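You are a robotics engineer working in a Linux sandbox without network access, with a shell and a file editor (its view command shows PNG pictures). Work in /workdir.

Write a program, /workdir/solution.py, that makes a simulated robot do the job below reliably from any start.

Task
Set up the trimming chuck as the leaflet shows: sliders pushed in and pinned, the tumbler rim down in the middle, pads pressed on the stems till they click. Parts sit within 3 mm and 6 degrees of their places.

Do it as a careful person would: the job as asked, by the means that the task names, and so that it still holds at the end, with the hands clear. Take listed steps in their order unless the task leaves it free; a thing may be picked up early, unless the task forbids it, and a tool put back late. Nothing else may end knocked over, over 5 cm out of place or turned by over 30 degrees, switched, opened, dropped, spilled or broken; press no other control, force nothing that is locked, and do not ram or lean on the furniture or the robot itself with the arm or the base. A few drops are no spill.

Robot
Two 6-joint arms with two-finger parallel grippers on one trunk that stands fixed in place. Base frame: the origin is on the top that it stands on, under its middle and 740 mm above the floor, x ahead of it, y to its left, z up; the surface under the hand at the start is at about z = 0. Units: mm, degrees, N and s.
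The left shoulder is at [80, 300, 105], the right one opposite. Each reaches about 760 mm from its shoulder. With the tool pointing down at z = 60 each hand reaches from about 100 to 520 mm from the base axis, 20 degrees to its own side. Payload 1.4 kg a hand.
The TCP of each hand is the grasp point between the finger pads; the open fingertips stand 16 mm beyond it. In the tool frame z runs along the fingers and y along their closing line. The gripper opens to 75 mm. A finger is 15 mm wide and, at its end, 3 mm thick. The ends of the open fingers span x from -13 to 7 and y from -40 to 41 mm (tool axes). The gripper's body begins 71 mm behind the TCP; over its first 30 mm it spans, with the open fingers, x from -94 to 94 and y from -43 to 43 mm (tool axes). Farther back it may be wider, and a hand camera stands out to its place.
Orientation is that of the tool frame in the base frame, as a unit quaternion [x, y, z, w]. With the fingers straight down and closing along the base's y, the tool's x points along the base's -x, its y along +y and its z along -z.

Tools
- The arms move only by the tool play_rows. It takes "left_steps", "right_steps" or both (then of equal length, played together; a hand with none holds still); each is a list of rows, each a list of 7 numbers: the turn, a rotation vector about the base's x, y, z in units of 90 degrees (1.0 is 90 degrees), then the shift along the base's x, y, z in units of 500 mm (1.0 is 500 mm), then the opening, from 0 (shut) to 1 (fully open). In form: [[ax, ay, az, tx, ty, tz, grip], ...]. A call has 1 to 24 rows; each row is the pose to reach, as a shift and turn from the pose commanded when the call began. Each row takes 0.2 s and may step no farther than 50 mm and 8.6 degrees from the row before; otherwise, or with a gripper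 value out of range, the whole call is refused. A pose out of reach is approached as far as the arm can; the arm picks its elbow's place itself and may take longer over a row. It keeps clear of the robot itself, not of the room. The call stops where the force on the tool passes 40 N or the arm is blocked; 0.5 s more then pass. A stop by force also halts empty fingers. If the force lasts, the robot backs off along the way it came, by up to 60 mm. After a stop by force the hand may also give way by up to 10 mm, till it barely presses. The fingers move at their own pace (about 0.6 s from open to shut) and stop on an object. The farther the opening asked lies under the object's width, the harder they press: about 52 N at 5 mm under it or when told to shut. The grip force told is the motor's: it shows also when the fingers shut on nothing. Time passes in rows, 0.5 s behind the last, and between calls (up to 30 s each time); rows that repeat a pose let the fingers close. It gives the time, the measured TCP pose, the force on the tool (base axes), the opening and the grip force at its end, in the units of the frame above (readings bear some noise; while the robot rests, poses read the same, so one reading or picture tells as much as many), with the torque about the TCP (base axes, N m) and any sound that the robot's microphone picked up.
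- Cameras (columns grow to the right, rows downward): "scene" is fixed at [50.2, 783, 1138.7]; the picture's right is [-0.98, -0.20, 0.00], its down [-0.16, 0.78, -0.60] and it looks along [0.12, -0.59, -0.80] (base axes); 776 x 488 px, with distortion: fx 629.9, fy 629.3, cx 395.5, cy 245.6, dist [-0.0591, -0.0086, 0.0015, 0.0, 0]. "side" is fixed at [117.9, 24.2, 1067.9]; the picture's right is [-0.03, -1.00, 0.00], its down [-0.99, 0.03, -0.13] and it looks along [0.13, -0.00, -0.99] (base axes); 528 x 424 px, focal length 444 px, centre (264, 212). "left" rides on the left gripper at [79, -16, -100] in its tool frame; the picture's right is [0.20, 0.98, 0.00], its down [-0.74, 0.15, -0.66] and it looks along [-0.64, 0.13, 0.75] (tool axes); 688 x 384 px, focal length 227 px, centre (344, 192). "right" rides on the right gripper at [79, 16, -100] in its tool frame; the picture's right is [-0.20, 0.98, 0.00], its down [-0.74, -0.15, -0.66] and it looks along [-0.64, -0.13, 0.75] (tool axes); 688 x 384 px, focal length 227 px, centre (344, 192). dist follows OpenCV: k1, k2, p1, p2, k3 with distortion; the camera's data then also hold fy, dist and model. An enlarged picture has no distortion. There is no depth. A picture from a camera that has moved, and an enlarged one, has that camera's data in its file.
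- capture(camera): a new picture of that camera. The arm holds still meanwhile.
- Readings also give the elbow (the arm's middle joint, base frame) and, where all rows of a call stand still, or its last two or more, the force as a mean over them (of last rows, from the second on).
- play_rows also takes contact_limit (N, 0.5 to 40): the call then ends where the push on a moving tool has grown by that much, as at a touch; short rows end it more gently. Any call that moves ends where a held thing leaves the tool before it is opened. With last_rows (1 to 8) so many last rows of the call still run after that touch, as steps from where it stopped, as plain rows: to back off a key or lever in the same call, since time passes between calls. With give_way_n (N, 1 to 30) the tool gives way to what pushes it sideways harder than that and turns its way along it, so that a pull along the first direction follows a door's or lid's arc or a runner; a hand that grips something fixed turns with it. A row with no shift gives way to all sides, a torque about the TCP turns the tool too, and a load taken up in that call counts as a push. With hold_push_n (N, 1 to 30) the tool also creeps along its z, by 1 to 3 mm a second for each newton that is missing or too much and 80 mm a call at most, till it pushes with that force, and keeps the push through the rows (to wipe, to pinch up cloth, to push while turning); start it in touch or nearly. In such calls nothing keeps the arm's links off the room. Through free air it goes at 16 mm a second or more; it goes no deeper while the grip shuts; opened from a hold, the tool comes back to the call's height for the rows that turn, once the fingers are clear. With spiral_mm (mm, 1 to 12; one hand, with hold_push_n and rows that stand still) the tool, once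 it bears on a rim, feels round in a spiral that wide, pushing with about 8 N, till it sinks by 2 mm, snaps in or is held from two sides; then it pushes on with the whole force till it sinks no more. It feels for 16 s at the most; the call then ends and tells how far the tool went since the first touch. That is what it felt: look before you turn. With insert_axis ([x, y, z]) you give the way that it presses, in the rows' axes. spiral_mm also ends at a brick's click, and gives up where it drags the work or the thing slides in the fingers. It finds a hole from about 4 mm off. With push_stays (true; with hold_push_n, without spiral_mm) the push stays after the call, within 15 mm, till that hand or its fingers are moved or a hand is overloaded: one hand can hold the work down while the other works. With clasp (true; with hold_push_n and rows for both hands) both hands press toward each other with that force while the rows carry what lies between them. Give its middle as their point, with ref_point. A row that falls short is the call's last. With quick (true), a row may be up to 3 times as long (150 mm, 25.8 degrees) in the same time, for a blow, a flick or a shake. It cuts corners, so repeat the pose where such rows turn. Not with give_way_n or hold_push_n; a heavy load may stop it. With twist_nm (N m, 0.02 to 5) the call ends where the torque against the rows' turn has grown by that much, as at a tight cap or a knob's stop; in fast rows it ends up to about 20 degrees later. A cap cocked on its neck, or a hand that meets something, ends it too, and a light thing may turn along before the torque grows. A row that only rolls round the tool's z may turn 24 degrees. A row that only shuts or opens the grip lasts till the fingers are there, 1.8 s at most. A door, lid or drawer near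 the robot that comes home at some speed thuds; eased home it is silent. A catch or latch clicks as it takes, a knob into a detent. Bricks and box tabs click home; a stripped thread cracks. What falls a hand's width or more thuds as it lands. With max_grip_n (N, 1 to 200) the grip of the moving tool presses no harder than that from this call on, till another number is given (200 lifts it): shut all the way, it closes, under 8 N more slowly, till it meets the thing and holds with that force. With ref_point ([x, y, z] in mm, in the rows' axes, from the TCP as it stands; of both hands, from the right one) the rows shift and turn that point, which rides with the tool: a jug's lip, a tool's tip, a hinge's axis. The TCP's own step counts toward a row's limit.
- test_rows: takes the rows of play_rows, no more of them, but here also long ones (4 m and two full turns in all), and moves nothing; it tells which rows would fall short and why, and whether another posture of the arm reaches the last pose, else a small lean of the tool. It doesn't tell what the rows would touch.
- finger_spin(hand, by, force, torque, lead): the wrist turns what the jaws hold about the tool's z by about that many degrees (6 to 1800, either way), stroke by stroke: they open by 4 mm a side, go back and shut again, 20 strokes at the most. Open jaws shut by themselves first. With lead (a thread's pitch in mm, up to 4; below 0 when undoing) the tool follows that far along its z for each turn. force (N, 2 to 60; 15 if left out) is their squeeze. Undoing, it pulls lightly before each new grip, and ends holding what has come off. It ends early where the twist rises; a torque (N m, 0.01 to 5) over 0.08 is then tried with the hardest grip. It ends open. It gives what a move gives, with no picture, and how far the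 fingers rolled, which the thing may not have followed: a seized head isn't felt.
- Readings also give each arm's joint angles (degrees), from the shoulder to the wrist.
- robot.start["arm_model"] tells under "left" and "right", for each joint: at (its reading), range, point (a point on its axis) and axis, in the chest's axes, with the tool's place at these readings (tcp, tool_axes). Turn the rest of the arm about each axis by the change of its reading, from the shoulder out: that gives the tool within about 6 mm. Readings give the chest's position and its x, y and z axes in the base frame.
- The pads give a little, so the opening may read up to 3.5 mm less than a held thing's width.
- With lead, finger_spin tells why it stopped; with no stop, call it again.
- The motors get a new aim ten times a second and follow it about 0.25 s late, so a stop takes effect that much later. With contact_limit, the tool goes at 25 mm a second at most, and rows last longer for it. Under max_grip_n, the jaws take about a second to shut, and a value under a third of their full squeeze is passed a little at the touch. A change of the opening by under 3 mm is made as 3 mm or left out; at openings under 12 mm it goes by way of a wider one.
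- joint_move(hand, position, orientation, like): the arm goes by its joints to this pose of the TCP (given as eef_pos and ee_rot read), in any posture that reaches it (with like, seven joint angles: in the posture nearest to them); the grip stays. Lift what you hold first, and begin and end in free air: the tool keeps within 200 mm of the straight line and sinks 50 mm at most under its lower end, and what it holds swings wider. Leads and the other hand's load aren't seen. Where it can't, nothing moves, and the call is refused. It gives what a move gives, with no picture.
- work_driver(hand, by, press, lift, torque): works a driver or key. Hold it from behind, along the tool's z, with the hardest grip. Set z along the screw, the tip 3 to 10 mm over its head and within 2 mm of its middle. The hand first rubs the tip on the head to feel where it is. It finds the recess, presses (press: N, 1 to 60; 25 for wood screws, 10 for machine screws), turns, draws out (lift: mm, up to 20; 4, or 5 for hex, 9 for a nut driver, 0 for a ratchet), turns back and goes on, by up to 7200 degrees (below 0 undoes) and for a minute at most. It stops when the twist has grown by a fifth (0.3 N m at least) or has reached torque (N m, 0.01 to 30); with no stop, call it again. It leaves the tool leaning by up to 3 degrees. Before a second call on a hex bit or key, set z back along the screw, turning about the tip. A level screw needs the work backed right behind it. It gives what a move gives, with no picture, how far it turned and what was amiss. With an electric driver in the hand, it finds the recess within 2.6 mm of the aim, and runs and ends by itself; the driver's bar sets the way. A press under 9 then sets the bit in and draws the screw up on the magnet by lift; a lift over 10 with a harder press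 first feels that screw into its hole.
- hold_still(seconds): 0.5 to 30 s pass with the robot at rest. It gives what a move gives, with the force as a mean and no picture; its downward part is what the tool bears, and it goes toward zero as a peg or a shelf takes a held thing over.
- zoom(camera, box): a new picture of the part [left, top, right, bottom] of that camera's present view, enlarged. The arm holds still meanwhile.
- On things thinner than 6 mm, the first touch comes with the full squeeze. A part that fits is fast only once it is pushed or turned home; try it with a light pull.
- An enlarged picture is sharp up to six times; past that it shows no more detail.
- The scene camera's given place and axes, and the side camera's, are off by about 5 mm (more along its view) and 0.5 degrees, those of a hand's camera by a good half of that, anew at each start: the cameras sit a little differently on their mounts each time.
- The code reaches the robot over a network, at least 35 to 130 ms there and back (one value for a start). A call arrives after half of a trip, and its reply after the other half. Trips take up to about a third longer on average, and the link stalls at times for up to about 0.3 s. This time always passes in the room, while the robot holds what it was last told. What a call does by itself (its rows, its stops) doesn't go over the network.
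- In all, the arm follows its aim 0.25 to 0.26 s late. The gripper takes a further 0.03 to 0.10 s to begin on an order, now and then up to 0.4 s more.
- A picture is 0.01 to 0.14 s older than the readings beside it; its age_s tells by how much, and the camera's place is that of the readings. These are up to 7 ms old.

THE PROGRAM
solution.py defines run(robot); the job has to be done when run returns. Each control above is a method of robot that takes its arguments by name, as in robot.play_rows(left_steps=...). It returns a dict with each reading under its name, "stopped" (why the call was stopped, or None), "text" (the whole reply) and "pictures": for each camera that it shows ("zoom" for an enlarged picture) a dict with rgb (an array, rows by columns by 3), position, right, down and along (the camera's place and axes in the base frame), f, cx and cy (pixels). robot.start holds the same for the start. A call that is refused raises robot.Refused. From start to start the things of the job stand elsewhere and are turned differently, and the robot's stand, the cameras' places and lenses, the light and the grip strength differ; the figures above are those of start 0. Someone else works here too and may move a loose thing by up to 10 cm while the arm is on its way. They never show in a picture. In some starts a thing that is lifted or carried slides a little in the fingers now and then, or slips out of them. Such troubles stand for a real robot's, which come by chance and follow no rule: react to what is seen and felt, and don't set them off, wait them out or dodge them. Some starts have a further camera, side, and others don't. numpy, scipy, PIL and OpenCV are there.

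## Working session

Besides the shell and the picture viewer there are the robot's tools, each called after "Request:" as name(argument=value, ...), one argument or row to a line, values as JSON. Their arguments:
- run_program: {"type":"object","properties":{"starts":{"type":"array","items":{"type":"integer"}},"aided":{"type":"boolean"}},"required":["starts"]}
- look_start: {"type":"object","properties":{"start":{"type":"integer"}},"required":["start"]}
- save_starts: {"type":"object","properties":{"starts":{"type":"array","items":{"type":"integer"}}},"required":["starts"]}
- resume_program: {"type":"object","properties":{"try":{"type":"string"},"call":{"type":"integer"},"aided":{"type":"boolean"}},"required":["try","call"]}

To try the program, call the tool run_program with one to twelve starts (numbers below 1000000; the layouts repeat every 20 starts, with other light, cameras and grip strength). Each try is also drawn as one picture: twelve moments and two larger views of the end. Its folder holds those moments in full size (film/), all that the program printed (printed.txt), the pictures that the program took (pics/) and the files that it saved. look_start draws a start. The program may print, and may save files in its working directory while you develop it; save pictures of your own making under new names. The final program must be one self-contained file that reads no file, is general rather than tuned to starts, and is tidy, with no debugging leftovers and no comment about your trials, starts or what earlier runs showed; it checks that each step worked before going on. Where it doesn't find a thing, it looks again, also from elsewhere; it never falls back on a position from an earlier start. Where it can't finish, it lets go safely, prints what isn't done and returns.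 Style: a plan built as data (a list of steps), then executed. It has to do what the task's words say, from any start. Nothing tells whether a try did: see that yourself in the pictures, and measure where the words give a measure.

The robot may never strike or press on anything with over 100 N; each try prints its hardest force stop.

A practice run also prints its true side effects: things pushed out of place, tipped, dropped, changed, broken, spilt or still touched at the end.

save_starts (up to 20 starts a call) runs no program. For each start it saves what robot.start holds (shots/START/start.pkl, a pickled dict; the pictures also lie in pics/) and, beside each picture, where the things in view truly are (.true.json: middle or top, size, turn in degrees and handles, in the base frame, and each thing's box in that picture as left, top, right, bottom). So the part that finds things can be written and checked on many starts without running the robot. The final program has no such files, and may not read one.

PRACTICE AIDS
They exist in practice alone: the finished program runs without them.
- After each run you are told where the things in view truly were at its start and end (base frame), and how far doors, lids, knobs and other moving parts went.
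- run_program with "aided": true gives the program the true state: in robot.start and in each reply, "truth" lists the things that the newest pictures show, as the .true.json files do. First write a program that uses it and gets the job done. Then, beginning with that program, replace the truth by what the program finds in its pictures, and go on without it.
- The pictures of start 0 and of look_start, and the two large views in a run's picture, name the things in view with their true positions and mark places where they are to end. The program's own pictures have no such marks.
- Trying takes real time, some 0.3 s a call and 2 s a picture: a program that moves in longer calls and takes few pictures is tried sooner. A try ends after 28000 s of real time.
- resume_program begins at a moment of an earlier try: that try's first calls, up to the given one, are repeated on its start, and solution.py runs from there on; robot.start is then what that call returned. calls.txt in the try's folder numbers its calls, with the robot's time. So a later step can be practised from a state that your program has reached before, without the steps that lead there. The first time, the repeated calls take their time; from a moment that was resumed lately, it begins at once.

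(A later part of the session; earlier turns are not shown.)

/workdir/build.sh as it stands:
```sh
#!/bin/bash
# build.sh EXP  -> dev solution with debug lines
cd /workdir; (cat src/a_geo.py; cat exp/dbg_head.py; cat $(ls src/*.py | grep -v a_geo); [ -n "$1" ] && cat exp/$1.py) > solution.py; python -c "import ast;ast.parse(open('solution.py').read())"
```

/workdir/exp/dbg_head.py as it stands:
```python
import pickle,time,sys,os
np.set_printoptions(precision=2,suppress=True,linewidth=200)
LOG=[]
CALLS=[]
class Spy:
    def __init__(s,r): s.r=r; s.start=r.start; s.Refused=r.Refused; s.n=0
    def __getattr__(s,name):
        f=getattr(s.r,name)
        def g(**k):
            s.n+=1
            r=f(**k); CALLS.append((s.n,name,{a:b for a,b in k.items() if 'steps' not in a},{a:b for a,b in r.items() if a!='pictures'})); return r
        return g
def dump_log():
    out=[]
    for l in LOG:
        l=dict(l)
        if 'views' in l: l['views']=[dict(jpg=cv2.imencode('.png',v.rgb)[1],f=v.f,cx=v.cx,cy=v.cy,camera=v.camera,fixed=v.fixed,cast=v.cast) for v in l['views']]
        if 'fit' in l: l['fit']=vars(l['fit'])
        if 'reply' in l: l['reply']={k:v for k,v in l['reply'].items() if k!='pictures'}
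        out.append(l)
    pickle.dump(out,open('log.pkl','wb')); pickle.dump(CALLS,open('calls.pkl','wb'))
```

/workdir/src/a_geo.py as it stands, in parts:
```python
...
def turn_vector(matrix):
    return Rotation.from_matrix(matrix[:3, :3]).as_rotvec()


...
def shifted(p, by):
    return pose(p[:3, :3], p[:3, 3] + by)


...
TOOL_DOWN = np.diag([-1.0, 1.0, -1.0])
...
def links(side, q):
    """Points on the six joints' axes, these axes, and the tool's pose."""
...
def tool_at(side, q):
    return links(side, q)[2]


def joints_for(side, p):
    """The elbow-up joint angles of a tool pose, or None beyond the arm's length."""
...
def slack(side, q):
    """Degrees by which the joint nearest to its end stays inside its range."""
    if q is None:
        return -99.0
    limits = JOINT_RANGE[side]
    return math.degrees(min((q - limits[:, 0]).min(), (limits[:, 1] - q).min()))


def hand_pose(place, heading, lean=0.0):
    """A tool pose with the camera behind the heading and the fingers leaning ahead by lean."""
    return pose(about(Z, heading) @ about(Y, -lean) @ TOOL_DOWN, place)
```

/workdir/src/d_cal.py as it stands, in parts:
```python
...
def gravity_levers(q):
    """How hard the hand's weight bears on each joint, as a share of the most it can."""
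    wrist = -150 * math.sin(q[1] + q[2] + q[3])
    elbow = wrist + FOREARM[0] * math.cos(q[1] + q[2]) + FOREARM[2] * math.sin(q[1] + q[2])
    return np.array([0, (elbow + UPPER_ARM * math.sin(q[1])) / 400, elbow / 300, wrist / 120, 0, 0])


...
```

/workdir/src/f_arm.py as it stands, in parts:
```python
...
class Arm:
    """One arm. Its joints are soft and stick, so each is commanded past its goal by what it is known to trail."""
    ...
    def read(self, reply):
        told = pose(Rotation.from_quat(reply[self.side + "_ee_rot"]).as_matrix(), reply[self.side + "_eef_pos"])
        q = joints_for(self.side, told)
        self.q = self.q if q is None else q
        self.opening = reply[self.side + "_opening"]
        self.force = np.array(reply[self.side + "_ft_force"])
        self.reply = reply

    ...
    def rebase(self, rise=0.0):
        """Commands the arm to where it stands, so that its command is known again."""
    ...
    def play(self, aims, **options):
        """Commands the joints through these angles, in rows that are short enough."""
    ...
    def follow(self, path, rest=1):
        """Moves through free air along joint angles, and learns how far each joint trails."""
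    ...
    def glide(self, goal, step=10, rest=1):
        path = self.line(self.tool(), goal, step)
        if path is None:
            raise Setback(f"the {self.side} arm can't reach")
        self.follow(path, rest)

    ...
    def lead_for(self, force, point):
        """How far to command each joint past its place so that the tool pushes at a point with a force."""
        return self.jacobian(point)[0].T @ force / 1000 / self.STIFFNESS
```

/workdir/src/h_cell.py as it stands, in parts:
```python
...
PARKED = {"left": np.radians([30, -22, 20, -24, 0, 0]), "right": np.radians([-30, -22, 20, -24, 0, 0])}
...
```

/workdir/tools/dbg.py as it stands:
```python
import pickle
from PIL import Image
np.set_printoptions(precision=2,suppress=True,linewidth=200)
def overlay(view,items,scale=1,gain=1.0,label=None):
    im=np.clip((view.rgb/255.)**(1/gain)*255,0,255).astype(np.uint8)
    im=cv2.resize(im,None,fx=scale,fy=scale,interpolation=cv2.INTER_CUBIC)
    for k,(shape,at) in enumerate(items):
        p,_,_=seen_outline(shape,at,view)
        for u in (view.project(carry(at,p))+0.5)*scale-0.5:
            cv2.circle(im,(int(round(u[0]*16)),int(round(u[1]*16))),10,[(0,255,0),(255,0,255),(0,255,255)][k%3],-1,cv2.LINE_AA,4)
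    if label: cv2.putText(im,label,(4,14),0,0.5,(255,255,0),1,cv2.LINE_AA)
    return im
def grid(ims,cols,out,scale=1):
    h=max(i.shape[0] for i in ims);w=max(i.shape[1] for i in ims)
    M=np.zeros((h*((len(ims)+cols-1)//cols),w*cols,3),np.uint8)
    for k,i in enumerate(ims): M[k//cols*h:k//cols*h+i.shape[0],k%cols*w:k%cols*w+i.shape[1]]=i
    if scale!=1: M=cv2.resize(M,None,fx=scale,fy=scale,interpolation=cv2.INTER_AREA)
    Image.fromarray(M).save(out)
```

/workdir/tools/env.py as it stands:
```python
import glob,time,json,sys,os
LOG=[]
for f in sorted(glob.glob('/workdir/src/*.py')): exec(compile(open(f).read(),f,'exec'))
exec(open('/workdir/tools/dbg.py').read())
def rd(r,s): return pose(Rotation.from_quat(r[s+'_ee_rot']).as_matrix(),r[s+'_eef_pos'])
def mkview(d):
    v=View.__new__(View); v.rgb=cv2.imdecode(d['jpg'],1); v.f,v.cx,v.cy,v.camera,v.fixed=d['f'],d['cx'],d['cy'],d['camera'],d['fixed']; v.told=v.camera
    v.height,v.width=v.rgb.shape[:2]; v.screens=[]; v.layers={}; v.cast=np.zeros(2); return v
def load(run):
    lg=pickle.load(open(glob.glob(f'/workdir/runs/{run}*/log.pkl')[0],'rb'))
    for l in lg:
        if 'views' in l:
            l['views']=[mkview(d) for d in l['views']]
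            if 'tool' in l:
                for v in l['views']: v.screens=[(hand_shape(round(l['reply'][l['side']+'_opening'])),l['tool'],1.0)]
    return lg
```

```bash
cd /workdir && cat > tools/st6.py <<'EOF'
exec(open('tools/env.py').read())
for run in sys.argv[1:]:
  lg=load(run); tags=list(dict.fromkeys(l['tag'] for l in lg)); print(run)
  for t in tags:
    L=[l for l in lg if l['tag']==t]; lag=np.degrees([l['aim']-l['q'] for l in L])
    if t[0] in'ABC': 
        P=np.array([tool_at('left',l['q'])[:3,3]-tool_at('left',l['aim'])[:3,3] for l in L])
        print(t,'mean',lag.mean(0),'sd',lag.std(0),'tcp sd',P.std(0))
  if run==sys.argv[1]:
    prev=None
    for l in lg:
        if l['tag'][0] in 'DE': print(l['tag'],np.degrees(l['aim']-l['q']),np.degrees(l['q']-prev))
        prev=l['q']
  # regress torque on lag
  T=[];G=[]
  for l in lg:
    pts,ax,tool=links('left',l['q']); r=l['reply']
    T.append(np.cross(ax,tool[:3,3]-pts)@r['left_ft_force']/1000+ax@r['left_wrist_torque']); G.append(l['aim']-l['q'])
  T=np.array(T);G=np.array(G)
  print('kp',[np.polyfit(G[:,j],T[:,j],1).round(2) for j in range(6)],[np.corrcoef(G[:,j],T[:,j])[0,1].round(2) for j in range(6)])
EOF
python tools/st6.py 011_start0 011_start1
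```

```text
011_start0
A1.5 mean [ 0.29  0.62 -0.67  0.36  0.28  0.25] sd [0.13 0.1  0.19 0.16 0.1  0.17] tcp sd [0.37 0.83 0.69]
A2.5 mean [ 0.23  0.68 -0.52  0.29  0.34  0.35] sd [0.2  0.11 0.14 0.08 0.14 0.23] tcp sd [0.7  0.87 0.29]
A4 mean [ 0.13  0.61 -0.54  0.31  0.4   0.42] sd [0.09 0.16 0.2  0.14 0.12 0.11] tcp sd [0.42 0.45 0.39]
B mean [-0.08 -0.16  0.04 -0.04  0.02  0.1 ] sd [0.04 0.11 0.13 0.11 0.04 0.12] tcp sd [0.55 0.31 0.26]
C mean [ 0.12  0.41 -0.42  0.35  0.4   0.39] sd [0.09 0.11 0.17 0.15 0.14 0.19] tcp sd [0.37 0.5  0.38]
D [ 0.02  0.57 -0.61  0.52  0.45  0.16] [ 0.11  0.02 -0.05  0.04  0.12  0.47]
D [ 0.08  0.63 -0.67  0.6   0.53  0.26] [ 0.02  0.01 -0.02  0.   -0.   -0.02]
D [ 0.09  0.54 -0.57  0.48  0.18  0.19] [ 0.07  0.18 -0.18  0.2   0.43  0.15]
D [ 0.1   0.47 -0.45  0.31  0.41  0.33] [ 0.07  0.15 -0.2   0.25 -0.15 -0.06]
D [ 0.2   0.48 -0.41  0.29  0.27  0.26] [-0.01  0.07 -0.13  0.09  0.23  0.15]
D [ 0.28  0.56 -0.49  0.37  0.35  0.34] [0. 0. 0. 0. 0. 0.]
D [ 0.15  0.61 -0.46  0.39  0.54  0.29] [ 0.21  0.03 -0.11  0.06 -0.11  0.13]
D [ 0.11  0.71 -0.62  0.52  0.62  0.38] [ 0.12 -0.03  0.08 -0.05 -0.   -0.01]
D [ 0.19  0.18 -0.02 -0.19  0.48  0.45] [-0.    0.62 -0.67  0.79  0.22  0.  ]
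D [ 0.06  0.2   0.02 -0.06  0.54  0.27] [ 0.21  0.06 -0.12 -0.05  0.02  0.26]
D [ 0.14  0.28 -0.06  0.02  0.62  0.35] [0. 0. 0. 0. 0. 0.]
D [ 0.17  0.42 -0.2   0.21  0.68  0.49] [ 0.06 -0.07  0.06 -0.11  0.02 -0.06]
D [ 0.23  0.35 -0.18  0.13  0.22 -0.  ] [ 0.01  0.15 -0.1   0.17  0.54  0.57]
D [ 0.24  0.44 -0.27  0.23  0.41  0.15] [ 0.08 -0.01  0.   -0.02 -0.11 -0.08]
D [ 0.24  0.5  -0.35  0.32  0.49  0.2 ] [ 0.08  0.02 -0.   -0.02  0.    0.04]
D [ 0.08  0.67 -0.54  0.54  0.55  0.3 ] [ 0.24 -0.09  0.11 -0.14  0.02 -0.02]
E0 [ 0.34  0.42 -0.33  0.07  0.3   0.04] [-1.34 -1.02  1.14 -0.88 -1.03 -0.75]
E0.2 [ 0.21  0.25 -0.03 -0.06  0.3   0.03] [ 0.12  0.17 -0.3   0.13 -0.    0.01]
E0.2 [ 0.13  0.18  0.05 -0.07  0.3  -0.11] [ 0.09  0.07 -0.08  0.02  0.    0.14]
E0.2 [ 0.02  0.12  0.13 -0.2   0.32  0.  ] [ 0.11  0.06 -0.08  0.13 -0.02 -0.11]
E0 [ 0.18  0.32 -0.17  0.26  0.37  0.2 ] [-0.17 -0.2   0.3  -0.46 -0.05 -0.19]
E0.3 [ 0.04  0.19 -0.11 -0.03  0.32 -0.02] [ 0.15  0.13 -0.05  0.28  0.05  0.21]
E0.3 [-0.07  0.19 -0.09  0.05  0.19 -0.02] [ 0.1   0.01 -0.02 -0.08  0.13  0.01]
E0.3 [ 0.05  0.16 -0.06  0.03  0.07 -0.25] [-0.11  0.03 -0.03  0.02  0.11  0.23]
E0 [ 0.19  0.56 -0.32  0.32  0.58  0.64] [-0.14 -0.4   0.26 -0.3  -0.51 -0.89]
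E0.4 [-0.12 -0.02  0.21 -0.01  0.41  0.03] [ 0.31  0.58 -0.53  0.33  0.17  0.61]
E0.4 [ 0.05 -0.04  0.25 -0.07  0.18 -0.14] [-0.17  0.02 -0.04  0.06  0.23  0.17]
E0.4 [-0.02  0.01  0.19 -0.06  0.18 -0.18] [ 0.07 -0.05  0.06 -0.01 -0.    0.04]
E0 [-0.08  0.18  0.15  0.02  0.73  0.45] [ 0.06 -0.17  0.04 -0.08 -0.55 -0.64]
E0.5 [-0.02 -0.    0.27 -0.01  0.17  0.15] [-0.06  0.19 -0.12  0.04  0.57  0.3 ]
E0.5 [-0.06 -0.04  0.17 -0.21  0.23 -0.04] [ 0.04  0.04  0.1   0.2  -0.06  0.19]
E0.5 [ 0.08 -0.    0.18 -0.19 -0.02 -0.17] [-0.13 -0.04 -0.01 -0.02  0.25  0.13]
E0 [ 0.38  0.35 -0.48  0.4   0.28  0.11] [-0.3  -0.36  0.66 -0.59 -0.3  -0.28]
E0.6 [-0.16 -0.06  0.01 -0.03  0.23  0.06] [ 0.54  0.41 -0.49  0.44  0.05  0.05]
E0.6 [-0.05 -0.15  0.23 -0.2   0.   -0.15] [-0.1   0.09 -0.22  0.17  0.23  0.22]
E0.6 [-0.03 -0.08  0.14 -0.2  -0.11 -0.18] [-0.03 -0.07  0.09  0.    0.11  0.03]
E0 [ 0.16  0.43 -0.41  0.16  0.41  0.33] [-0.19 -0.52  0.55 -0.36 -0.52 -0.51]
E0.8 [-0.05  0.24 -0.14  0.01 -0.04 -0.15] [ 0.21  0.2  -0.27  0.16  0.45  0.48]
E0.8 [-0.12 -0.22  0.42 -0.35 -0.11 -0.2 ] [ 0.06  0.45 -0.56  0.35  0.07  0.05]
E0.8 [-0.23 -0.22  0.38 -0.4   0.02 -0.22] [ 0.12 -0.    0.04  0.05 -0.13  0.02]
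kp [array([-6.57, -0.07]), array([8.53, 0.21]), array([-50.03,   0.58]), array([41.01,  0.4 ]), array([-6.02, -0.03]), array([-1.88,  0.  ])] [np.float64(-0.13), np.float64(0.23), np.float64(-0.54), np.float64(0.47), np.float64(-0.24), np.float64(-0.23)]
011_start1
A1.5 mean [ 0.31  0.58 -0.71  0.38  0.27  0.27] sd [0.13 0.15 0.2  0.17 0.08 0.15] tcp sd [0.64 0.57 0.67]
A2.5 mean [ 0.29  0.58 -0.42  0.22  0.36  0.33] sd [0.09 0.14 0.22 0.13 0.11 0.1 ] tcp sd [0.41 0.46 0.65]
A4 mean [ 0.2   0.54 -0.62  0.42  0.25  0.4 ] sd [0.18 0.18 0.23 0.16 0.16 0.22] tcp sd [0.66 0.64 0.41]
B mean [-0.06 -0.17  0.03 -0.01  0.04  0.12] sd [0.04 0.15 0.16 0.09 0.06 0.13] tcp sd [0.5  0.25 0.51]
C mean [ 0.14  0.28 -0.28  0.24  0.34  0.51] sd [0.09 0.12 0.18 0.14 0.11 0.11] tcp sd [0.35 0.36 0.43]
kp [array([-9.68, -0.06]), array([13.62,  0.14]), array([-45.79,   0.45]), array([37.85,  0.32]), array([-11.96,  -0.  ]), array([-0.03, -0.01])] [np.float64(-0.2), np.float64(0.36), np.float64(-0.5), np.float64(0.46), np.float64(-0.44), np.float64(-0.0)]
```

```bash
cd /workdir && cat > exp/e7.py <<'EOF'
def run(robot):
    try: main(Spy(robot))
    finally: dump_log()
def main(robot):
    a=Arm(robot,'left'); a.rebase(4); a.grip=0
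    def rec(tag,**k): 
        LOG.append(dict(tag=tag,aim=a.aim.copy(),q=a.q.copy(),reply=a.reply,**k))
    for place,head in (((355,50),-40),((200,150),-50)):
        a.follow([joints_for('left',hand_pose((*place,140),head,0))])
        z=75 if place[0]>300 else 45
        a.glide(hand_pose((*place,z),head,0)); rec('hover')
        for k in range(16):
            z-=3; a.glide(hand_pose((*place,z),head,0)); rec('down')
            if a.tool()[2,3]>z+4: break
        q0=a.q.copy(); aim0=a.aim.copy()
        for F in (0,3,6,10,15,20,25,30,20,10,0):
            try: a.play([aim0+a.lead_for(-F*Z,a.tool()[:3,3]-16*Z)]*3); rec('F%d'%F)
            except Setback as e: print(e); rec('stop'); break
        for F in (8,25):
            a.read(robot.play_rows(left_steps=[[0]*7]*8,hold_push_n=F)); rec('hold%d'%F); print(a.reply['text'].split('time_s')[0],a.reply['stopped'])
            a.read(robot.hold_still(seconds=1)); rec('still')
        a.rebase(); rec('rebased')
        a.glide(hand_pose((*place,140),head,0)); rec('up')
    print(a.reply.keys())
EOF
./build.sh e7
```

```text
(no output)
```

Request:
run_program(
  starts=[0],
)

```text
start 0: the program crashed; ended at 39 s after 31 calls; force stops 0; side effects: chuck plate is still touched; picture: runs/012_start0/film.png
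truly, at the start (base frame, mm): jaw slider middle [448.0, 225.0, 26.0], turned 0.0 degrees; locking pin middle [445.0, 315.0, 30.0], turned -90.0 degrees; jaw stem middle [445.0, -125.0, 42.0], turned -90.0 degrees; jaw slider middle [373.0, 228.0, 26.0], turned 76.0 degrees; locking pin middle [390.0, 315.0, 30.0], turned -90.0 degrees; jaw stem middle [395.0, -125.0, 42.0], turned -90.0 degrees; jaw slider middle [301.0, 224.0, 26.0], turned 36.0 degrees; locking pin middle [335.0, 315.0, 30.0], turned -90.0 degrees; jaw stem middle [345.0, -125.0, 42.0], turned -90.0 degrees; upturned tumbler middle [170.0, -149.0, 43.0], turned 125.0 degrees; jaw pad middle [475.0, -270.0, 17.0], turned 10.0 degrees; jaw pad middle [442.0, -187.0, 22.0], turned 79.0 degrees; jaw pad middle [257.0, -178.0, 22.0], turned -103.0 degrees; chuck plate middle [355.0, 50.0, 28.0], turned -90.0 degrees; chuck board middle [355.0, 50.0, 14.0], turned -90.0 degrees; chuck leaflet middle [629.0, 72.0, 133.0], turned -85.0 degrees
truly, at the end (base frame, mm): jaw slider middle [448.0, 225.0, 26.0], turned 0.0 degrees; locking pin middle [445.0, 315.0, 30.0], turned -90.0 degrees; jaw stem middle [445.0, -125.0, 42.0], turned -90.0 degrees; jaw slider middle [373.0, 228.0, 26.0], turned 76.0 degrees; locking pin middle [390.0, 315.0, 30.0], turned -90.0 degrees; jaw stem middle [395.0, -125.0, 42.0], turned -90.0 degrees; jaw slider middle [301.0, 224.0, 26.0], turned 36.0 degrees; locking pin middle [335.0, 315.0, 30.0], turned -90.0 degrees; jaw stem middle [345.0, -125.0, 42.0], turned -90.0 degrees; upturned tumbler middle [170.0, -149.0, 43.0], turned 125.0 degrees; jaw pad middle [475.0, -270.0, 17.0], turned 10.0 degrees; jaw pad middle [442.0, -187.0, 22.0], turned 79.0 degrees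; jaw pad middle [257.0, -178.0, 22.0], turned -103.0 degrees; chuck plate middle [355.0, 50.0, 28.0], turned -90.0 degrees; chuck board middle [355.0, 50.0, 14.0], turned -90.0 degrees; chuck leaflet middle [629.0, 72.0, 133.0], turned -85.0 degrees
 None
 None
Traceback (most recent call last):
  File "solution.py", line 1294, in run
    try: main(Spy(robot))
         ~~~~^^^^^^^^^^^^
  File "solution.py", line 1315, in main
    a.glide(hand_pose((*place,140),head,0)); rec('up')
    ~~~~~~~^^^^^^^^^^^^^^^^^^^^^^^^^^^^^^^^
  File "solution.py", line 1065, in glide
    raise Setback(f"the {self.side} arm can't reach")
<run_path>.Setback: the left arm can't reach
```

```bash
cd /workdir && cat > tools/st7.py <<'EOF'
exec(open('tools/env.py').read())
np.set_printoptions(precision=1)
lg=load(sys.argv[1])
for l in lg:
    pts,ax,tool=links('left',l['q']); r=l['reply']
    tau=np.cross(ax,tool[:3,3]-pts)@r['left_ft_force']/1000+ax@r['left_wrist_torque']
    print('%-7s'%l['tag'],tool[:3,3],np.degrees(turn_vector(tool[:3,:3]@TOOL_DOWN))[:2],'aim dz %.1f'%(tool_at('left',l['aim'])[2,3]-tool[2,3]),'lag',np.degrees(l['aim']-l['q'])[:5],'F',np.array(r['left_ft_force']),'tau',tau[1:4])
EOF
python tools/st7.py 012
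```

```text
hover   [355.3  51.5  73.6] [-0.   0.6] aim dz 1.7 lag [ 0.3 -0.5  0.3 -0.4 -0.4] F [ 3.6 -3.   0.4] tau [-0.3 -1.2 -1.1]
down    [355.1  50.   70.1] [0.2 0.2] aim dz 3.5 lag [-0.  -0.8  0.4 -0.4  0.1] F [ 4.4 -1.8  1.2] tau [-0.6 -1.3 -1. ]
down    [355.3  49.7  68.4] [-0.   0.1] aim dz 3.2 lag [ 0.  -0.9  0.6 -0.5 -0.4] F [ 4.3 -3.1  1. ] tau [-0.5 -1.4 -1.1]
down    [355.3  50.3  65.4] [0. 0.] aim dz 3.4 lag [-0.  -0.8  0.4 -0.3 -0.3] F [ 3.3 -2.3  0.1] tau [-0.1 -1.  -0.9]
down    [355.   50.6  62.1] [0. 0.] aim dz 1.4 lag [-0.  -0.3  0.1 -0.1 -0.3] F [ 3.3 -2.   0.9] tau [-0.4 -1.1 -0.8]
down    [355.6  49.4  60.8] [ 0.  -0.2] aim dz -7.3 lag [ 0.1  0.8  0.5 -0.3 -0.4] F [0.4 0.1 2.1] tau [-0.7 -0.5  0.1]
down    [355.3  50.1  58.6] [-0.  -0.1] aim dz -5.9 lag [ 0.   0.5  0.6 -0.5 -0.3] F [0.7 0.1 2. ] tau [-0.7 -0.5 -0. ]
down    [354.3  50.4  53. ] [-0.   0.5] aim dz -6.1 lag [-0.   0.5  0.6 -0.6 -0.1] F [-1.8  1.5 -0.1] tau [0.2 0.6 0.6]
down    [355.3  51.1  50.6] [-0.   0.1] aim dz 3.5 lag [-0.1 -0.8  0.4 -0.4  0.2] F [ 2.3 -1.2 -0.7] tau [ 0.1 -0.5 -0.6]
down    [354.6  50.   46.4] [-0.1 -0. ] aim dz 2.4 lag [-0.1 -0.4 -0.   0.   0.2] F [ 3.  -2.7  1.2] tau [-0.7 -1.3 -0.9]
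down    [354.3  50.   45.6] [-0.1  0.1] aim dz -5.0 lag [-0.   0.8 -0.1 -0.4  0.2] F [-0.5  0.2  2.5] tau [-1.  -0.4  0.2]
down    [354.6  49.8  45.4] [-0.1 -0. ] aim dz -9.3 lag [ 0.   0.9  0.8 -1.   0.3] F [ 3.4 -1.7  5.8] tau [-2.3 -2.2 -0.6]
down    [354.7  50.   44.9] [-0.1 -0.1] aim dz -13.0 lag [-0.   1.2  1.2 -1.5  0.2] F [-1.9  2.   4.7] tau [-1.6 -0.2  0.9]
F0      [354.7  50.   45. ] [-0.2 -0.2] aim dz -13.1 lag [-0.   1.4  1.  -1.3  0.2] F [0.5 0.2 5. ] tau [-1.9 -1.1  0.1]
F3      [354.8  50.1  44.5] [-0.1 -0.1] aim dz -19.8 lag [-0.   2.   1.6 -2.1  0.2] F [-2.3  3.7  6.9] tau [-2.3 -0.4  1.2]
F6      [354.9  50.1  44.4] [-0.2 -0.2] aim dz -27.0 lag [-0.1  2.9  1.8 -2.7  0.3] F [ 3.3 -1.5 12. ] tau [-4.6 -3.4 -0.3]
F10     [354.4  49.7  43.6] [-0.1 -0.1] aim dz -35.7 lag [ 0.   3.8  2.4 -3.7  0.2] F [ 1.  -0.2 14.5] tau [-5.3 -3.2  0.4]
F15     [354.2  49.6  43. ] [-0.1 -0. ] aim dz -47.1 lag [ 0.1  5.   3.2 -5.   0.2] F [-1.8  1.8 18.5] tau [-6.7 -3.2  1.3]
F20     [354.8  49.9  42.4] [-0.1  0. ] aim dz -58.5 lag [-0.   6.2  3.9 -6.2  0.3] F [-0.1  0.8 22.9] tau [-8.4 -4.6  1.1]
F25     [353.7  50.5  40.7] [-0.   0.2] aim dz -68.8 lag [ 0.   7.5  4.3 -7.3  0.3] F [-1.   0.8 26.8] tau [-9.8 -5.2  1.4]
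F30     [353.   51.4  36.2] [0.1 0.9] aim dz -76.1 lag [-0.1  8.2  4.8 -8.6  0.4] F [ 0.4 -0.1 31.8] tau [-11.6  -6.5   1.4]
F20     [354.6  49.6  42.1] [-0.1 -0. ] aim dz -58.3 lag [ 0.   6.2  3.8 -6.6  0.3] F [-1.7  2.3 23.1] tau [-8.4 -4.1  1.6]
F10     [354.7  50.1  43.6] [-0.2  0.1] aim dz -35.8 lag [-0.1  3.6  2.7 -4.   0.4] F [-1.6  1.6 14.4] tau [-5.2 -2.5  1.1]
F0      [354.5  50.   45.1] [-0.1 -0.1] aim dz -13.2 lag [ 0.   1.2  1.2 -1.5  0.2] F [-0.9  0.9  5.2] tau [-1.9 -0.8  0.5]
hold8   [354.6  49.8  44.9] [-0.1 -0.1] aim dz -13.0 lag [ 0.   1.2  1.2 -1.5  0.2] F [ 3.8 -2.6  9.6] tau [-3.7 -3.2 -0.6]
still   [354.6  49.8  44.9] [-0.1 -0.1] aim dz -13.0 lag [ 0.   1.2  1.2 -1.5  0.2] F [ 3.1 -2.6  9.6] tau [-3.7 -3.1 -0.5]
hold25  [354.3  49.9  43.3] [-0.8 -1.8] aim dz -11.4 lag [-0.   3.  -1.9  1.5  0.3] F [-0.3 -1.  20.8] tau [-7.7 -4.6  0.6]
still   [354.3  49.9  43.3] [-0.8 -1.8] aim dz -11.4 lag [-0.   3.  -1.9  1.5  0.3] F [ 0.4 -0.3 19.5] tau [-7.1 -4.3  0.6]
rebased [354.1  50.4  45.5] [-0.8 -1.8] aim dz -3.3 lag [ 0.   0.3  0.2 -0.7 -0.1] F [-2.   1.3  1.7] tau [-0.5  0.3  0.6]
```

```bash
cd /workdir
cat > exp/e8.py <<'EOF'
def run(robot):
    try: main(Spy(robot))
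    finally: dump_log()
def main(robot):
    a=Arm(robot,'left'); a.rebase(4)
    rng=np.random.default_rng(1)
    s=np.radians([.25,.7,-.6,.45,-.45,-.4])
    V={'a':np.linspace(3,.6,12),'b':np.linspace(2,.8,6),'c':np.linspace(2.4,.8,8),'d':np.linspace(2,1,12),'e':np.linspace(1.6,.4,8),'f':np.linspace(2.5,.3,20)}
    for n,p in enumerate((hand_pose((300,200,120),-20,0),hand_pose((400,0,110),-40,10))):
        q0=joints_for('left',p); a.follow([q0])
        for tag,amps in V.items():
            for k in range(10):
                g=q0+np.radians(rng.uniform(-.4,.4,6)); off=np.radians(rng.choice([-1.5,1.5],6))
                a.play([g+off]*2+[g+s*m*(-1)**i for i,m in enumerate(amps)]+[g]); LOG.append(dict(tag=tag+str(n),aim=a.aim.copy(),q=a.q.copy()))
        for tag,m in (('x',1.3),('y',1.8)):
            for k in range(10):
                g=joints_for('left',shifted(p,rng.uniform(-2,2,3))); top=joints_for('left',shifted(p,10*Z))
                a.play([top]*2+[q+s*m*(-1)**i for i,q in enumerate(np.linspace(top,g,10))]+[g+s*m*.6,g]); LOG.append(dict(tag=tag+str(n),aim=a.aim.copy(),q=a.q.copy()))
EOF
./build.sh e8; cat > tools/st8.py <<'EOF'
exec(open('tools/env.py').read())
lg=load(sys.argv[1]); tags=list(dict.fromkeys(l['tag'] for l in lg))
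for t in tags:
    L=[l for l in lg if l['tag']==t]; lag=np.degrees([l['aim']-l['q'] for l in L])
    P=np.array([tool_at('left',l['q'])[:3,3]-tool_at('left',l['aim'])[:3,3] for l in L])
    print(t,'mean',lag.mean(0),'sd',lag.std(0),'tcp',P.mean(0),P.std(0))
EOF
```

```text
(no output)
```

Request:
run_program(
  starts=[3],
)

```text
start 3: the program ran to its end; ended at 562 s after 163 calls; force stops 0; side effects: none; picture: runs/013_start3/film.png
truly, at the start (base frame, mm): jaw slider middle [448.0, 325.0, 26.0], turned 0.0 degrees; locking pin middle [445.0, 415.0, 30.0], turned -90.0 degrees; jaw stem middle [445.0, -25.0, 42.0], turned -90.0 degrees; jaw slider middle [360.0, 325.0, 26.0], turned 0.0 degrees; locking pin middle [390.0, 415.0, 30.0], turned -90.0 degrees; jaw stem middle [395.0, -25.0, 42.0], turned -90.0 degrees; jaw slider middle [185.0, 0.0, 14.0], turned -91.0 degrees; locking pin middle [335.0, 415.0, 30.0], turned -90.0 degrees; jaw stem middle [345.0, -25.0, 42.0], turned -90.0 degrees; upturned tumbler middle [260.0, -40.0, 55.0], turned -90.0 degrees; jaw pad middle [516.0, -110.0, 17.0], turned -95.0 degrees; jaw pad middle [421.0, -180.0, 17.0], turned -178.0 degrees; jaw pad middle [314.0, -105.0, 22.0], turned 90.0 degrees; chuck plate middle [355.0, 150.0, 28.0], turned -90.0 degrees; chuck board middle [355.0, 150.0, 14.0], turned -90.0 degrees; chuck leaflet middle [625.0, 180.0, 133.0], turned -90.0 degrees
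truly, at the end (base frame, mm): jaw slider middle [448.0, 325.0, 26.0], turned 0.0 degrees; locking pin middle [445.0, 415.0, 30.0], turned -90.0 degrees; jaw stem middle [445.0, -25.0, 42.0], turned -90.0 degrees; jaw slider middle [360.0, 325.0, 26.0], turned 0.0 degrees; locking pin middle [390.0, 415.0, 30.0], turned -90.0 degrees; jaw stem middle [395.0, -25.0, 42.0], turned -90.0 degrees; jaw slider middle [185.0, 0.0, 14.0], turned -91.0 degrees; locking pin middle [335.0, 415.0, 30.0], turned -90.0 degrees; jaw stem middle [345.0, -25.0, 42.0], turned -90.0 degrees; upturned tumbler middle [260.0, -40.0, 55.0], turned -90.0 degrees; jaw pad middle [516.0, -110.0, 17.0], turned -95.0 degrees; jaw pad middle [421.0, -180.0, 17.0], turned -178.0 degrees; jaw pad middle [314.0, -105.0, 22.0], turned 90.0 degrees; chuck plate middle [355.0, 150.0, 28.0], turned -90.0 degrees; chuck board middle [355.0, 150.0, 14.0], turned -90.0 degrees; chuck leaflet middle [625.0, 180.0, 133.0], turned -90.0 degrees
```

```bash
cd /workdir && python tools/st8.py 013
```

```text
a0 mean [-0.04 -0.01 -0.19  0.03  0.02  0.04] sd [0.13 0.1  0.13 0.16 0.06 0.09] tcp [-0.61  0.4  -0.75] [0.63 0.59 0.38]
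b0 mean [-0.03 -0.07 -0.09 -0.01  0.04  0.06] sd [0.13 0.18 0.2  0.12 0.06 0.09] tcp [-0.35  0.2  -0.58] [0.88 0.65 1.04]
c0 mean [-0.01 -0.13 -0.08  0.02  0.03  0.  ] sd [0.17 0.1  0.14 0.09 0.11 0.12] tcp [-0.24  0.05 -0.84] [0.66 0.83 0.36]
d0 mean [-0.09 -0.06 -0.16  0.    0.04 -0.06] sd [0.15 0.1  0.12 0.16 0.06 0.12] tcp [-0.51  0.47 -0.83] [0.69 0.59 0.48]
e0 mean [-0.03 -0.01 -0.13  0.03  0.11  0.  ] sd [0.16 0.26 0.23 0.12 0.07 0.13] tcp [-0.5  -0.   -0.55] [0.68 1.03 1.46]
f0 mean [ 0.01 -0.02 -0.13  0.03  0.07 -0.05] sd [0.11 0.11 0.13 0.09 0.08 0.12] tcp [-0.49 -0.09 -0.59] [0.45 0.46 0.3 ]
x0 mean [-0.06 -0.01  0.23 -0.18  0.12  0.03] sd [0.07 0.11 0.14 0.11 0.11 0.11] tcp [ 0.18 -0.13  0.95] [0.44 0.46 0.57]
y0 mean [-0.05  0.01  0.2  -0.19  0.14  0.07] sd [0.11 0.16 0.17 0.13 0.08 0.15] tcp [-0.01 -0.12  0.93] [0.73 0.62 0.52]
a1 mean [-0.05 -0.31  0.31 -0.34  0.1  -0.03] sd [0.07 0.19 0.34 0.28 0.09 0.11] tcp [-0.29  0.39 -1.  ] [0.58 0.39 2.6 ]
b1 mean [-0.11  0.12 -0.37  0.11  0.08 -0.01] sd [0.1  0.38 0.42 0.25 0.07 0.09] tcp [-0.1   0.97 -0.67] [0.72 0.52 2.39]
c1 mean [-0.08  0.12 -0.4   0.04  0.06 -0.03] sd [0.08 0.32 0.39 0.23 0.09 0.14] tcp [-0.49  1.06 -0.76] [0.58 0.61 1.76]
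d1 mean [-0.08 -0.08 -0.32  0.06  0.03 -0.02] sd [0.05 0.22 0.62 0.3  0.08 0.1 ] tcp [-0.2   0.88 -1.92] [0.75 0.61 2.45]
e1 mean [-0.04  0.05 -0.23  0.07  0.11  0.04] sd [0.22 0.48 0.59 0.27 0.07 0.13] tcp [-0.3   0.31 -0.61] [1.31 1.25 4.08]
f1 mean [-0.08 -0.28  0.21 -0.23  0.15  0.06] sd [0.07 0.29 0.74 0.39 0.1  0.1 ] tcp [-0.07  0.41 -1.19] [0.82 0.44 3.46]
x1 mean [-0.09 -0.29  0.3  -0.3   0.13 -0.01] sd [0.06 0.34 0.82 0.55 0.09 0.1 ] tcp [-0.06  0.45 -0.87] [0.49 0.58 3.04]
y1 mean [-0.04 -0.04 -0.   -0.1   0.17  0.03] sd [0.07 0.3  0.47 0.24 0.09 0.14] tcp [-0.42  0.2  -0.32] [0.71 0.74 2.33]
```

```bash
cd /workdir && cat > exp/e9.py <<'EOF'
def run(robot):
    try: main(Spy(robot))
    finally: dump_log()
def main(robot):
    s=np.radians([2,3,-3,3,-3,-3.])
    for side,m in (('left',1),('right',-1)):
        a=Arm(robot,side); a.rebase(4)
        for p,h,l in (((200,250,140),-20,-10),((300,200,140),-20,0),((380,300,140),0,0),((450,250,140),0,0),((400,30,135),-40,0),((400,30,135),-40,20),((450,30,140),-40,30),((250,100,140),-40,30),((330,200,200),-20,30)):
            q0=joints_for(side,hand_pose((p[0],m*p[1],p[2]),m*h,l))
            if slack(side,q0)<4: print('skip',p); continue
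            a.follow([q0])
            for sg in (1,-1,1,-1):
                a.play([q0-s*sg]*2+list(np.linspace(q0-s*sg,q0,6))); LOG.append(dict(side=side,sg=sg,aim=a.aim.copy(),q=a.q.copy()))
        a.follow([PARKED[side]])
EOF
./build.sh e9; cat > tools/st9.py <<'EOF'
exec(open('tools/env.py').read())
for run in sys.argv[1:]:
  lg=load(run); print(run)
  for k in range(0,len(lg),4):
    L=lg[k:k+4]; lag=np.degrees([l['aim']-l['q'] for l in L]); sg=np.sign([2,3,-3,3,-3,-3.])
    print(L[0]['side'][0],np.degrees(L[0]['q'][1:4]).round(),gravity_levers(L[0]['q'])[1:4],'fr',(lag[0]+lag[2]-lag[1]-lag[3])/4*sg,'sag',lag.mean(0))
EOF
```

```text
(no output)
```

Request:
run_program(
  starts=[3,24],
)

```text
start 3: the program ran to its end; ended at 138 s after 64 calls; force stops 0; side effects: none; picture: runs/014_start3/film.png
truly, at the start (base frame, mm): jaw slider middle [448.0, 325.0, 26.0], turned 0.0 degrees; locking pin middle [445.0, 415.0, 30.0], turned -90.0 degrees; jaw stem middle [445.0, -25.0, 42.0], turned -90.0 degrees; jaw slider middle [360.0, 325.0, 26.0], turned 0.0 degrees; locking pin middle [390.0, 415.0, 30.0], turned -90.0 degrees; jaw stem middle [395.0, -25.0, 42.0], turned -90.0 degrees; jaw slider middle [185.0, 0.0, 14.0], turned -91.0 degrees; locking pin middle [335.0, 415.0, 30.0], turned -90.0 degrees; jaw stem middle [345.0, -25.0, 42.0], turned -90.0 degrees; upturned tumbler middle [260.0, -40.0, 55.0], turned -90.0 degrees; jaw pad middle [516.0, -110.0, 17.0], turned -95.0 degrees; jaw pad middle [421.0, -180.0, 17.0], turned -178.0 degrees; jaw pad middle [314.0, -105.0, 22.0], turned 90.0 degrees; chuck plate middle [355.0, 150.0, 28.0], turned -90.0 degrees; chuck board middle [355.0, 150.0, 14.0], turned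 -90.0 degrees; chuck leaflet middle [625.0, 180.0, 133.0], turned -90.0 degrees
truly, at the end (base frame, mm): jaw slider middle [448.0, 325.0, 26.0], turned 0.0 degrees; locking pin middle [445.0, 415.0, 30.0], turned -90.0 degrees; jaw stem middle [445.0, -25.0, 42.0], turned -90.0 degrees; jaw slider middle [360.0, 325.0, 26.0], turned 0.0 degrees; locking pin middle [390.0, 415.0, 30.0], turned -90.0 degrees; jaw stem middle [395.0, -25.0, 42.0], turned -90.0 degrees; jaw slider middle [185.0, 0.0, 14.0], turned -91.0 degrees; locking pin middle [335.0, 415.0, 30.0], turned -90.0 degrees; jaw stem middle [345.0, -25.0, 42.0], turned -90.0 degrees; upturned tumbler middle [260.0, -40.0, 55.0], turned -90.0 degrees; jaw pad middle [516.0, -110.0, 17.0], turned -95.0 degrees; jaw pad middle [421.0, -180.0, 17.0], turned -178.0 degrees; jaw pad middle [314.0, -105.0, 22.0], turned 90.0 degrees; chuck plate middle [355.0, 150.0, 28.0], turned -90.0 degrees; chuck board middle [355.0, 150.0, 14.0], turned -90.0 degrees; orange t-shirt middle [364.0, 732.0, 32.0], its own corners (two of the hem, then the upper outer ends) [[359.0, 811.0, 1.0], [369.0, 739.0, 1.0], [266.0, 682.0, 1.0], [441.0, 787.0, 1.0]], the middle of its top edge [342.0, 648.0, 5.0], 21% lying open
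skip (200, 250, 140)
skip (450, 250, 140)
skip (400, 30, 135)
skip (200, 250, 140)
skip (450, 250, 140)
skip (400, 30, 135)

start 24: the program ran to its end; ended at 131 s after 64 calls; force stops 0; side effects: none; picture: runs/014_start24/film.png
truly, at the start (base frame, mm): jaw slider middle [453.0, 232.0, 26.0], turned 111.0 degrees; locking pin middle [445.0, 315.0, 30.0], turned -90.0 degrees; jaw stem middle [445.0, -125.0, 42.0], turned -90.0 degrees; jaw slider middle [368.0, 262.0, 26.0], turned 76.0 degrees; locking pin middle [390.0, 315.0, 30.0], turned -90.0 degrees; jaw stem middle [395.0, -125.0, 42.0], turned -90.0 degrees; jaw slider middle [219.0, 242.0, 26.0], turned 126.0 degrees; locking pin middle [335.0, 315.0, 30.0], turned -90.0 degrees; jaw stem middle [345.0, -125.0, 42.0], turned -90.0 degrees; upturned tumbler middle [182.0, -137.0, 43.0], turned 89.0 degrees; jaw pad middle [450.0, -205.0, 22.0], turned 90.0 degrees; jaw pad middle [493.0, -271.0, 17.0], turned -155.0 degrees; jaw pad middle [310.0, -236.0, 22.0], turned 14.0 degrees; chuck plate middle [355.0, 50.0, 28.0], turned -90.0 degrees; chuck leaflet middle [638.0, 164.0, 133.0], turned -91.0 degrees; chuck board middle [355.0, 50.0, 14.0], turned -90.0 degrees
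truly, at the end (base frame, mm): jaw slider middle [453.0, 232.0, 26.0], turned 111.0 degrees; locking pin middle [445.0, 315.0, 30.0], turned -90.0 degrees; jaw stem middle [445.0, -125.0, 42.0], turned -90.0 degrees; jaw slider middle [368.0, 262.0, 26.0], turned 76.0 degrees; locking pin middle [390.0, 315.0, 30.0], turned -90.0 degrees; jaw stem middle [395.0, -125.0, 42.0], turned -90.0 degrees; jaw slider middle [219.0, 242.0, 26.0], turned 126.0 degrees; locking pin middle [335.0, 315.0, 30.0], turned -90.0 degrees; jaw stem middle [345.0, -125.0, 42.0], turned -90.0 degrees; upturned tumbler middle [182.0, -137.0, 43.0], turned 89.0 degrees; jaw pad middle [450.0, -205.0, 22.0], turned 90.0 degrees; jaw pad middle [493.0, -271.0, 17.0], turned -155.0 degrees; jaw pad middle [310.0, -236.0, 22.0], turned 14.0 degrees; orange t-shirt middle [364.0, 632.0, 32.0], its own corners (two of the hem, then the upper outer ends) [[359.0, 711.0, 1.0], [369.0, 639.0, 1.0], [266.0, 582.0, 1.0], [441.0, 687.0, 1.0]], the middle of its top edge [342.0, 548.0, 5.0], 21% lying open; chuck plate middle [355.0, 50.0, 28.0], turned -90.0 degrees; chuck board middle [355.0, 50.0, 14.0], turned -90.0 degrees
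skip (200, 250, 140)
skip (450, 250, 140)
skip (400, 30, 135)
skip (200, 250, 140)
skip (450, 250, 140)
skip (400, 30, 135)
```

```bash
cd /workdir && python tools/st9.py 014_start3 014_start24
```

```text
014_start3
l [  6.   5. -11.] [0.7  0.84 0.  ] fr [0.29 0.6  0.54 0.32 0.29 0.29] sag [-0.02 -0.08 -0.03 -0.08  0.07  0.  ]
l [ 20. -13.  -8.] [0.86 0.84 0.  ] fr [0.3  0.74 0.6  0.38 0.37 0.45] sag [ 0.05 -0.17 -0.01  0.01 -0.03 -0.14]
l [ 27. -22. -26.] [1.06 1.01 0.44] fr [0.29 0.9  0.79 0.69 0.41 0.36] sag [ 0.1  -0.15  0.13 -0.17 -0.06 -0.08]
l [ 27. -20. -37.] [1.11 1.09 0.63] fr [0.26 0.85 0.74 0.71 0.25 0.39] sag [-0.09 -0.28  0.27 -0.33  0.12  0.06]
l [-17.  29. -42.] [0.62 1.09 0.63] fr [0.27 0.45 0.64 0.58 0.47 0.34] sag [ 0.1  -0.14 -0.15  0.17 -0.14  0.  ]
l [-13.  12. -29.] [0.65 1.07 0.63] fr [0.28 0.39 0.5  0.43 0.32 0.36] sag [ 0.12  0.1  -0.28  0.05 -0.2  -0.16]
r [  6.   5. -12.] [0.7  0.84 0.01] fr [0.35 0.66 0.73 0.53 0.4  0.32] sag [-0.06  0.   -0.15  0.04  0.06 -0.  ]
r [ 20. -13.  -8.] [0.86 0.84 0.  ] fr [0.32 0.58 0.48 0.3  0.4  0.44] sag [-0.04 -0.11 -0.2   0.07 -0.    0.04]
r [ 28. -23. -26.] [1.06 1.01 0.44] fr [0.31 0.63 0.55 0.53 0.48 0.43] sag [-0.   -0.23  0.18 -0.21 -0.04  0.03]
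r [ 27. -21. -37.] [1.12 1.09 0.63] fr [0.32 0.73 0.61 0.65 0.4  0.44] sag [ 0.03  0.02 -0.19  0.01  0.04 -0.02]
r [-17.  29. -41.] [0.62 1.09 0.62] fr [0.34 0.49 0.74 0.53 0.32 0.51] sag [ 0.07 -0.03 -0.06 -0.02  0.01 -0.05]
r [-13.  12. -29.] [0.65 1.06 0.63] fr [0.34 0.58 0.71 0.59 0.4  0.46] sag [-0.   -0.   -0.14 -0.08 -0.05 -0.1 ]
014_start24
l [  6.   5. -11.] [0.71 0.84 0.01] fr [0.38 0.76 0.74 0.56 0.45 0.49] sag [-0.01  0.02 -0.16  0.09 -0.08 -0.01]
l [ 20. -13.  -8.] [0.85 0.84 0.01] fr [0.34 0.89 0.73 0.53 0.49 0.39] sag [-0.06 -0.06 -0.09  0.03  0.08  0.12]
l [ 27. -22. -26.] [1.06 1.01 0.44] fr [0.23 0.95 0.86 0.72 0.34 0.36] sag [ 0.06  0.01 -0.21  0.05 -0.11 -0.03]
l [ 27. -20. -37.] [1.11 1.09 0.64] fr [0.31 0.85 0.68 0.67 0.44 0.45] sag [ 0.03  0.04 -0.22  0.06 -0.1  -0.1 ]
l [-18.  29. -41.] [0.62 1.09 0.63] fr [0.34 0.59 0.72 0.62 0.51 0.43] sag [ 0.06 -0.09 -0.08  0.02 -0.02 -0.15]
l [-13.  11. -29.] [0.65 1.06 0.63] fr [0.3  0.59 0.75 0.72 0.48 0.56] sag [ 0.07 -0.05 -0.03 -0.14 -0.04 -0.15]
r [  6.   4. -11.] [0.71 0.84 0.01] fr [0.12 0.66 0.58 0.42 0.42 0.38] sag [-0.   -0.09 -0.14  0.13 -0.08 -0.01]
r [ 20. -12.  -8.] [0.85 0.84 0.01] fr [0.32 0.8  0.77 0.6  0.51 0.44] sag [-0.06 -0.02 -0.16  0.07  0.05 -0.05]
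r [ 27. -22. -26.] [1.06 1.01 0.45] fr [0.33 1.   0.79 0.75 0.61 0.43] sag [ 0.04 -0.07 -0.17  0.01  0.03  0.04]
r [ 27. -20. -37.] [1.12 1.09 0.63] fr [0.22 1.02 0.99 0.9  0.32 0.27] sag [ 0.07 -0.27  0.15 -0.15 -0.14  0.04]
r [-18.  29. -41.] [0.62 1.09 0.63] fr [0.27 0.42 0.68 0.66 0.45 0.42] sag [ 0.02 -0.09 -0.14  0.02  0.02  0.01]
r [-13.  12. -29.] [0.65 1.06 0.63] fr [0.19 0.43 0.62 0.59 0.38 0.38] sag [ 0.03  0.   -0.22  0.05 -0.06 -0.06]
```

```bash
cd /workdir && python - <<'EOF'
exec(open('tools/env.py').read())
lg=load('013')
for l in lg:
    if l['tag'] in('f1',): print(np.degrees(l['aim']),np.degrees(l['aim']-l['q']), tool_at('left',l['q'])[:3,3]-tool_at('left',l['aim'])[:3,3])
C=pickle.load(open('runs/013_start3/calls.pkl','rb'))
print(C[135][3]['text'][:900]); print([round(b[3]['time_s']-a[3]['time_s'],1) for a,b in zip(C[50:],C[51:145])])
EOF
```

```text
[-41.12  47.09 -48.43  -8.08   0.5    1.54] [-0.07 -0.31  0.68 -0.57  0.11 -0.06] [-0.11  0.37  0.53]
[-41.22  46.49 -48.64  -7.8    0.36   1.45] [-0.17  0.04  0.98 -0.66  0.3   0.08] [0.47 0.32 4.48]
[-41.74  46.52 -48.64  -8.1    0.     1.2 ] [-0.11 -0.06  0.72 -0.6   0.15 -0.04] [0.01 0.53 2.57]
[-41.75  46.72 -48.94  -7.76   0.55   1.4 ] [-0.17  0.12 -0.16  0.04  0.21  0.14] [0.29 0.84 0.22]
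[-41.56  46.51 -48.49  -7.67   0.02   1.41] [ 0.06 -0.29 -0.68  0.29 -0.06 -0.06] [-0.89  0.3  -5.02]
[-41.67  46.63 -48.74  -7.68   0.39   1.53] [-0.15 -0.84  1.   -0.41  0.21  0.16] [ 1.48 -0.4  -2.12]
[-41.69  46.46 -48.53  -7.78   0.35   1.42] [-0.07 -0.61 -0.16 -0.04  0.11 -0.04] [-0.32  0.58 -5.29]
[-41.13  46.68 -48.48  -8.25   0.56   1.18] [-0.03 -0.12 -1.37  0.55  0.26  0.25] [-1.68  1.08 -6.71]
[-41.51  46.72 -48.93  -8.23   0.55   1.7 ] [-0.12 -0.51  0.52 -0.4   0.04  0.03] [ 0.51  0.73 -1.7 ]
[-41.12  46.86 -48.76  -7.81   0.32   1.13] [ 0.02 -0.18  0.6  -0.47  0.17  0.15] [-0.48 -0.27  1.15]
time_s: 455.2
left_eef_pos: [397.8, -2.1, 114.0]
left_ee_rot: [0.344, 0.935, -0.034, 0.083]
left_ft_force: [-4.5, 3.5, -2.5]
left_wrist_torque: [0.01, -0.04, 0.02]
left_opening: 75.0
left_grip_force: 0.0
left_joint angles: [41.6, 46.5, 0.0, 40.7, 82.4, 89.9, 1.3]
left_elbow: [218.0, 158.9, 287.0]
right_eef_pos: [396.6, -295.1, 123.9]
right_ee_rot: [0.001, 1.0, 0.004, -0.01]
right_ft_force: [-0.7, -0.8, -0.1]
right_wrist_torque: [-0.03, -0.03, 0.02]
right_opening: 75.0
right_grip_force: 0.1
right_joint angles: [0.5, 25.5, 0.0, 73.7, 81.9, 89.6, 0.6]
right_elbow: [194.0, -298.8, 343.1]
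left joints allow a turn about the tool's z of: [120.0, -120.0]
chest position: [0.0, 0.1, 105.1]
chest axes: [[1.0, 0.0, 0.0], [0.0, 1.0, 0.0], [0.0, 0.0, 1.0]]
[2.9, 5.2, 5.3, 5.2, 5.3, 5.2, 5.4, 5.3, 5.3, 5.2, 5.3, 3.4, 3.5, 3.5, 3.4, 3.5, 3.4, 3.5, 3.4, 3.5, 3.4, 3.5, 3.4, 3.5, 3.5, 3.4, 3.4, 3.5, 3.4, 3.5, 3.4, 2.7, 3.8, 3.9, 3.6, 3.7, 3.7, 3.8, 3.6, 3.9, 3.7, 3.6, 2.5, 2.4, 2.5, 2.4, 2.4, 2.5, 2.5, 2.4, 2.4, 2.7, 2.8, 3.0, 2.9, 2.9, 2.9, 2.8, 3.1, 2.8, 2.8, 2.9, 3.7, 3.7, 3.7, 3.6, 3.7, 3.6, 3.7, 3.6, 3.8, 3.9, 2.9, 2.8, 2.8, 2.9, 2.8, 2.9, 2.8, 2.9, 2.8, 2.9, 5.2, 5.3, 5.2, 5.3, 5.3, 5.2, 5.5, 5.2, 5.3, 5.2, 3.5, 3.4]
```

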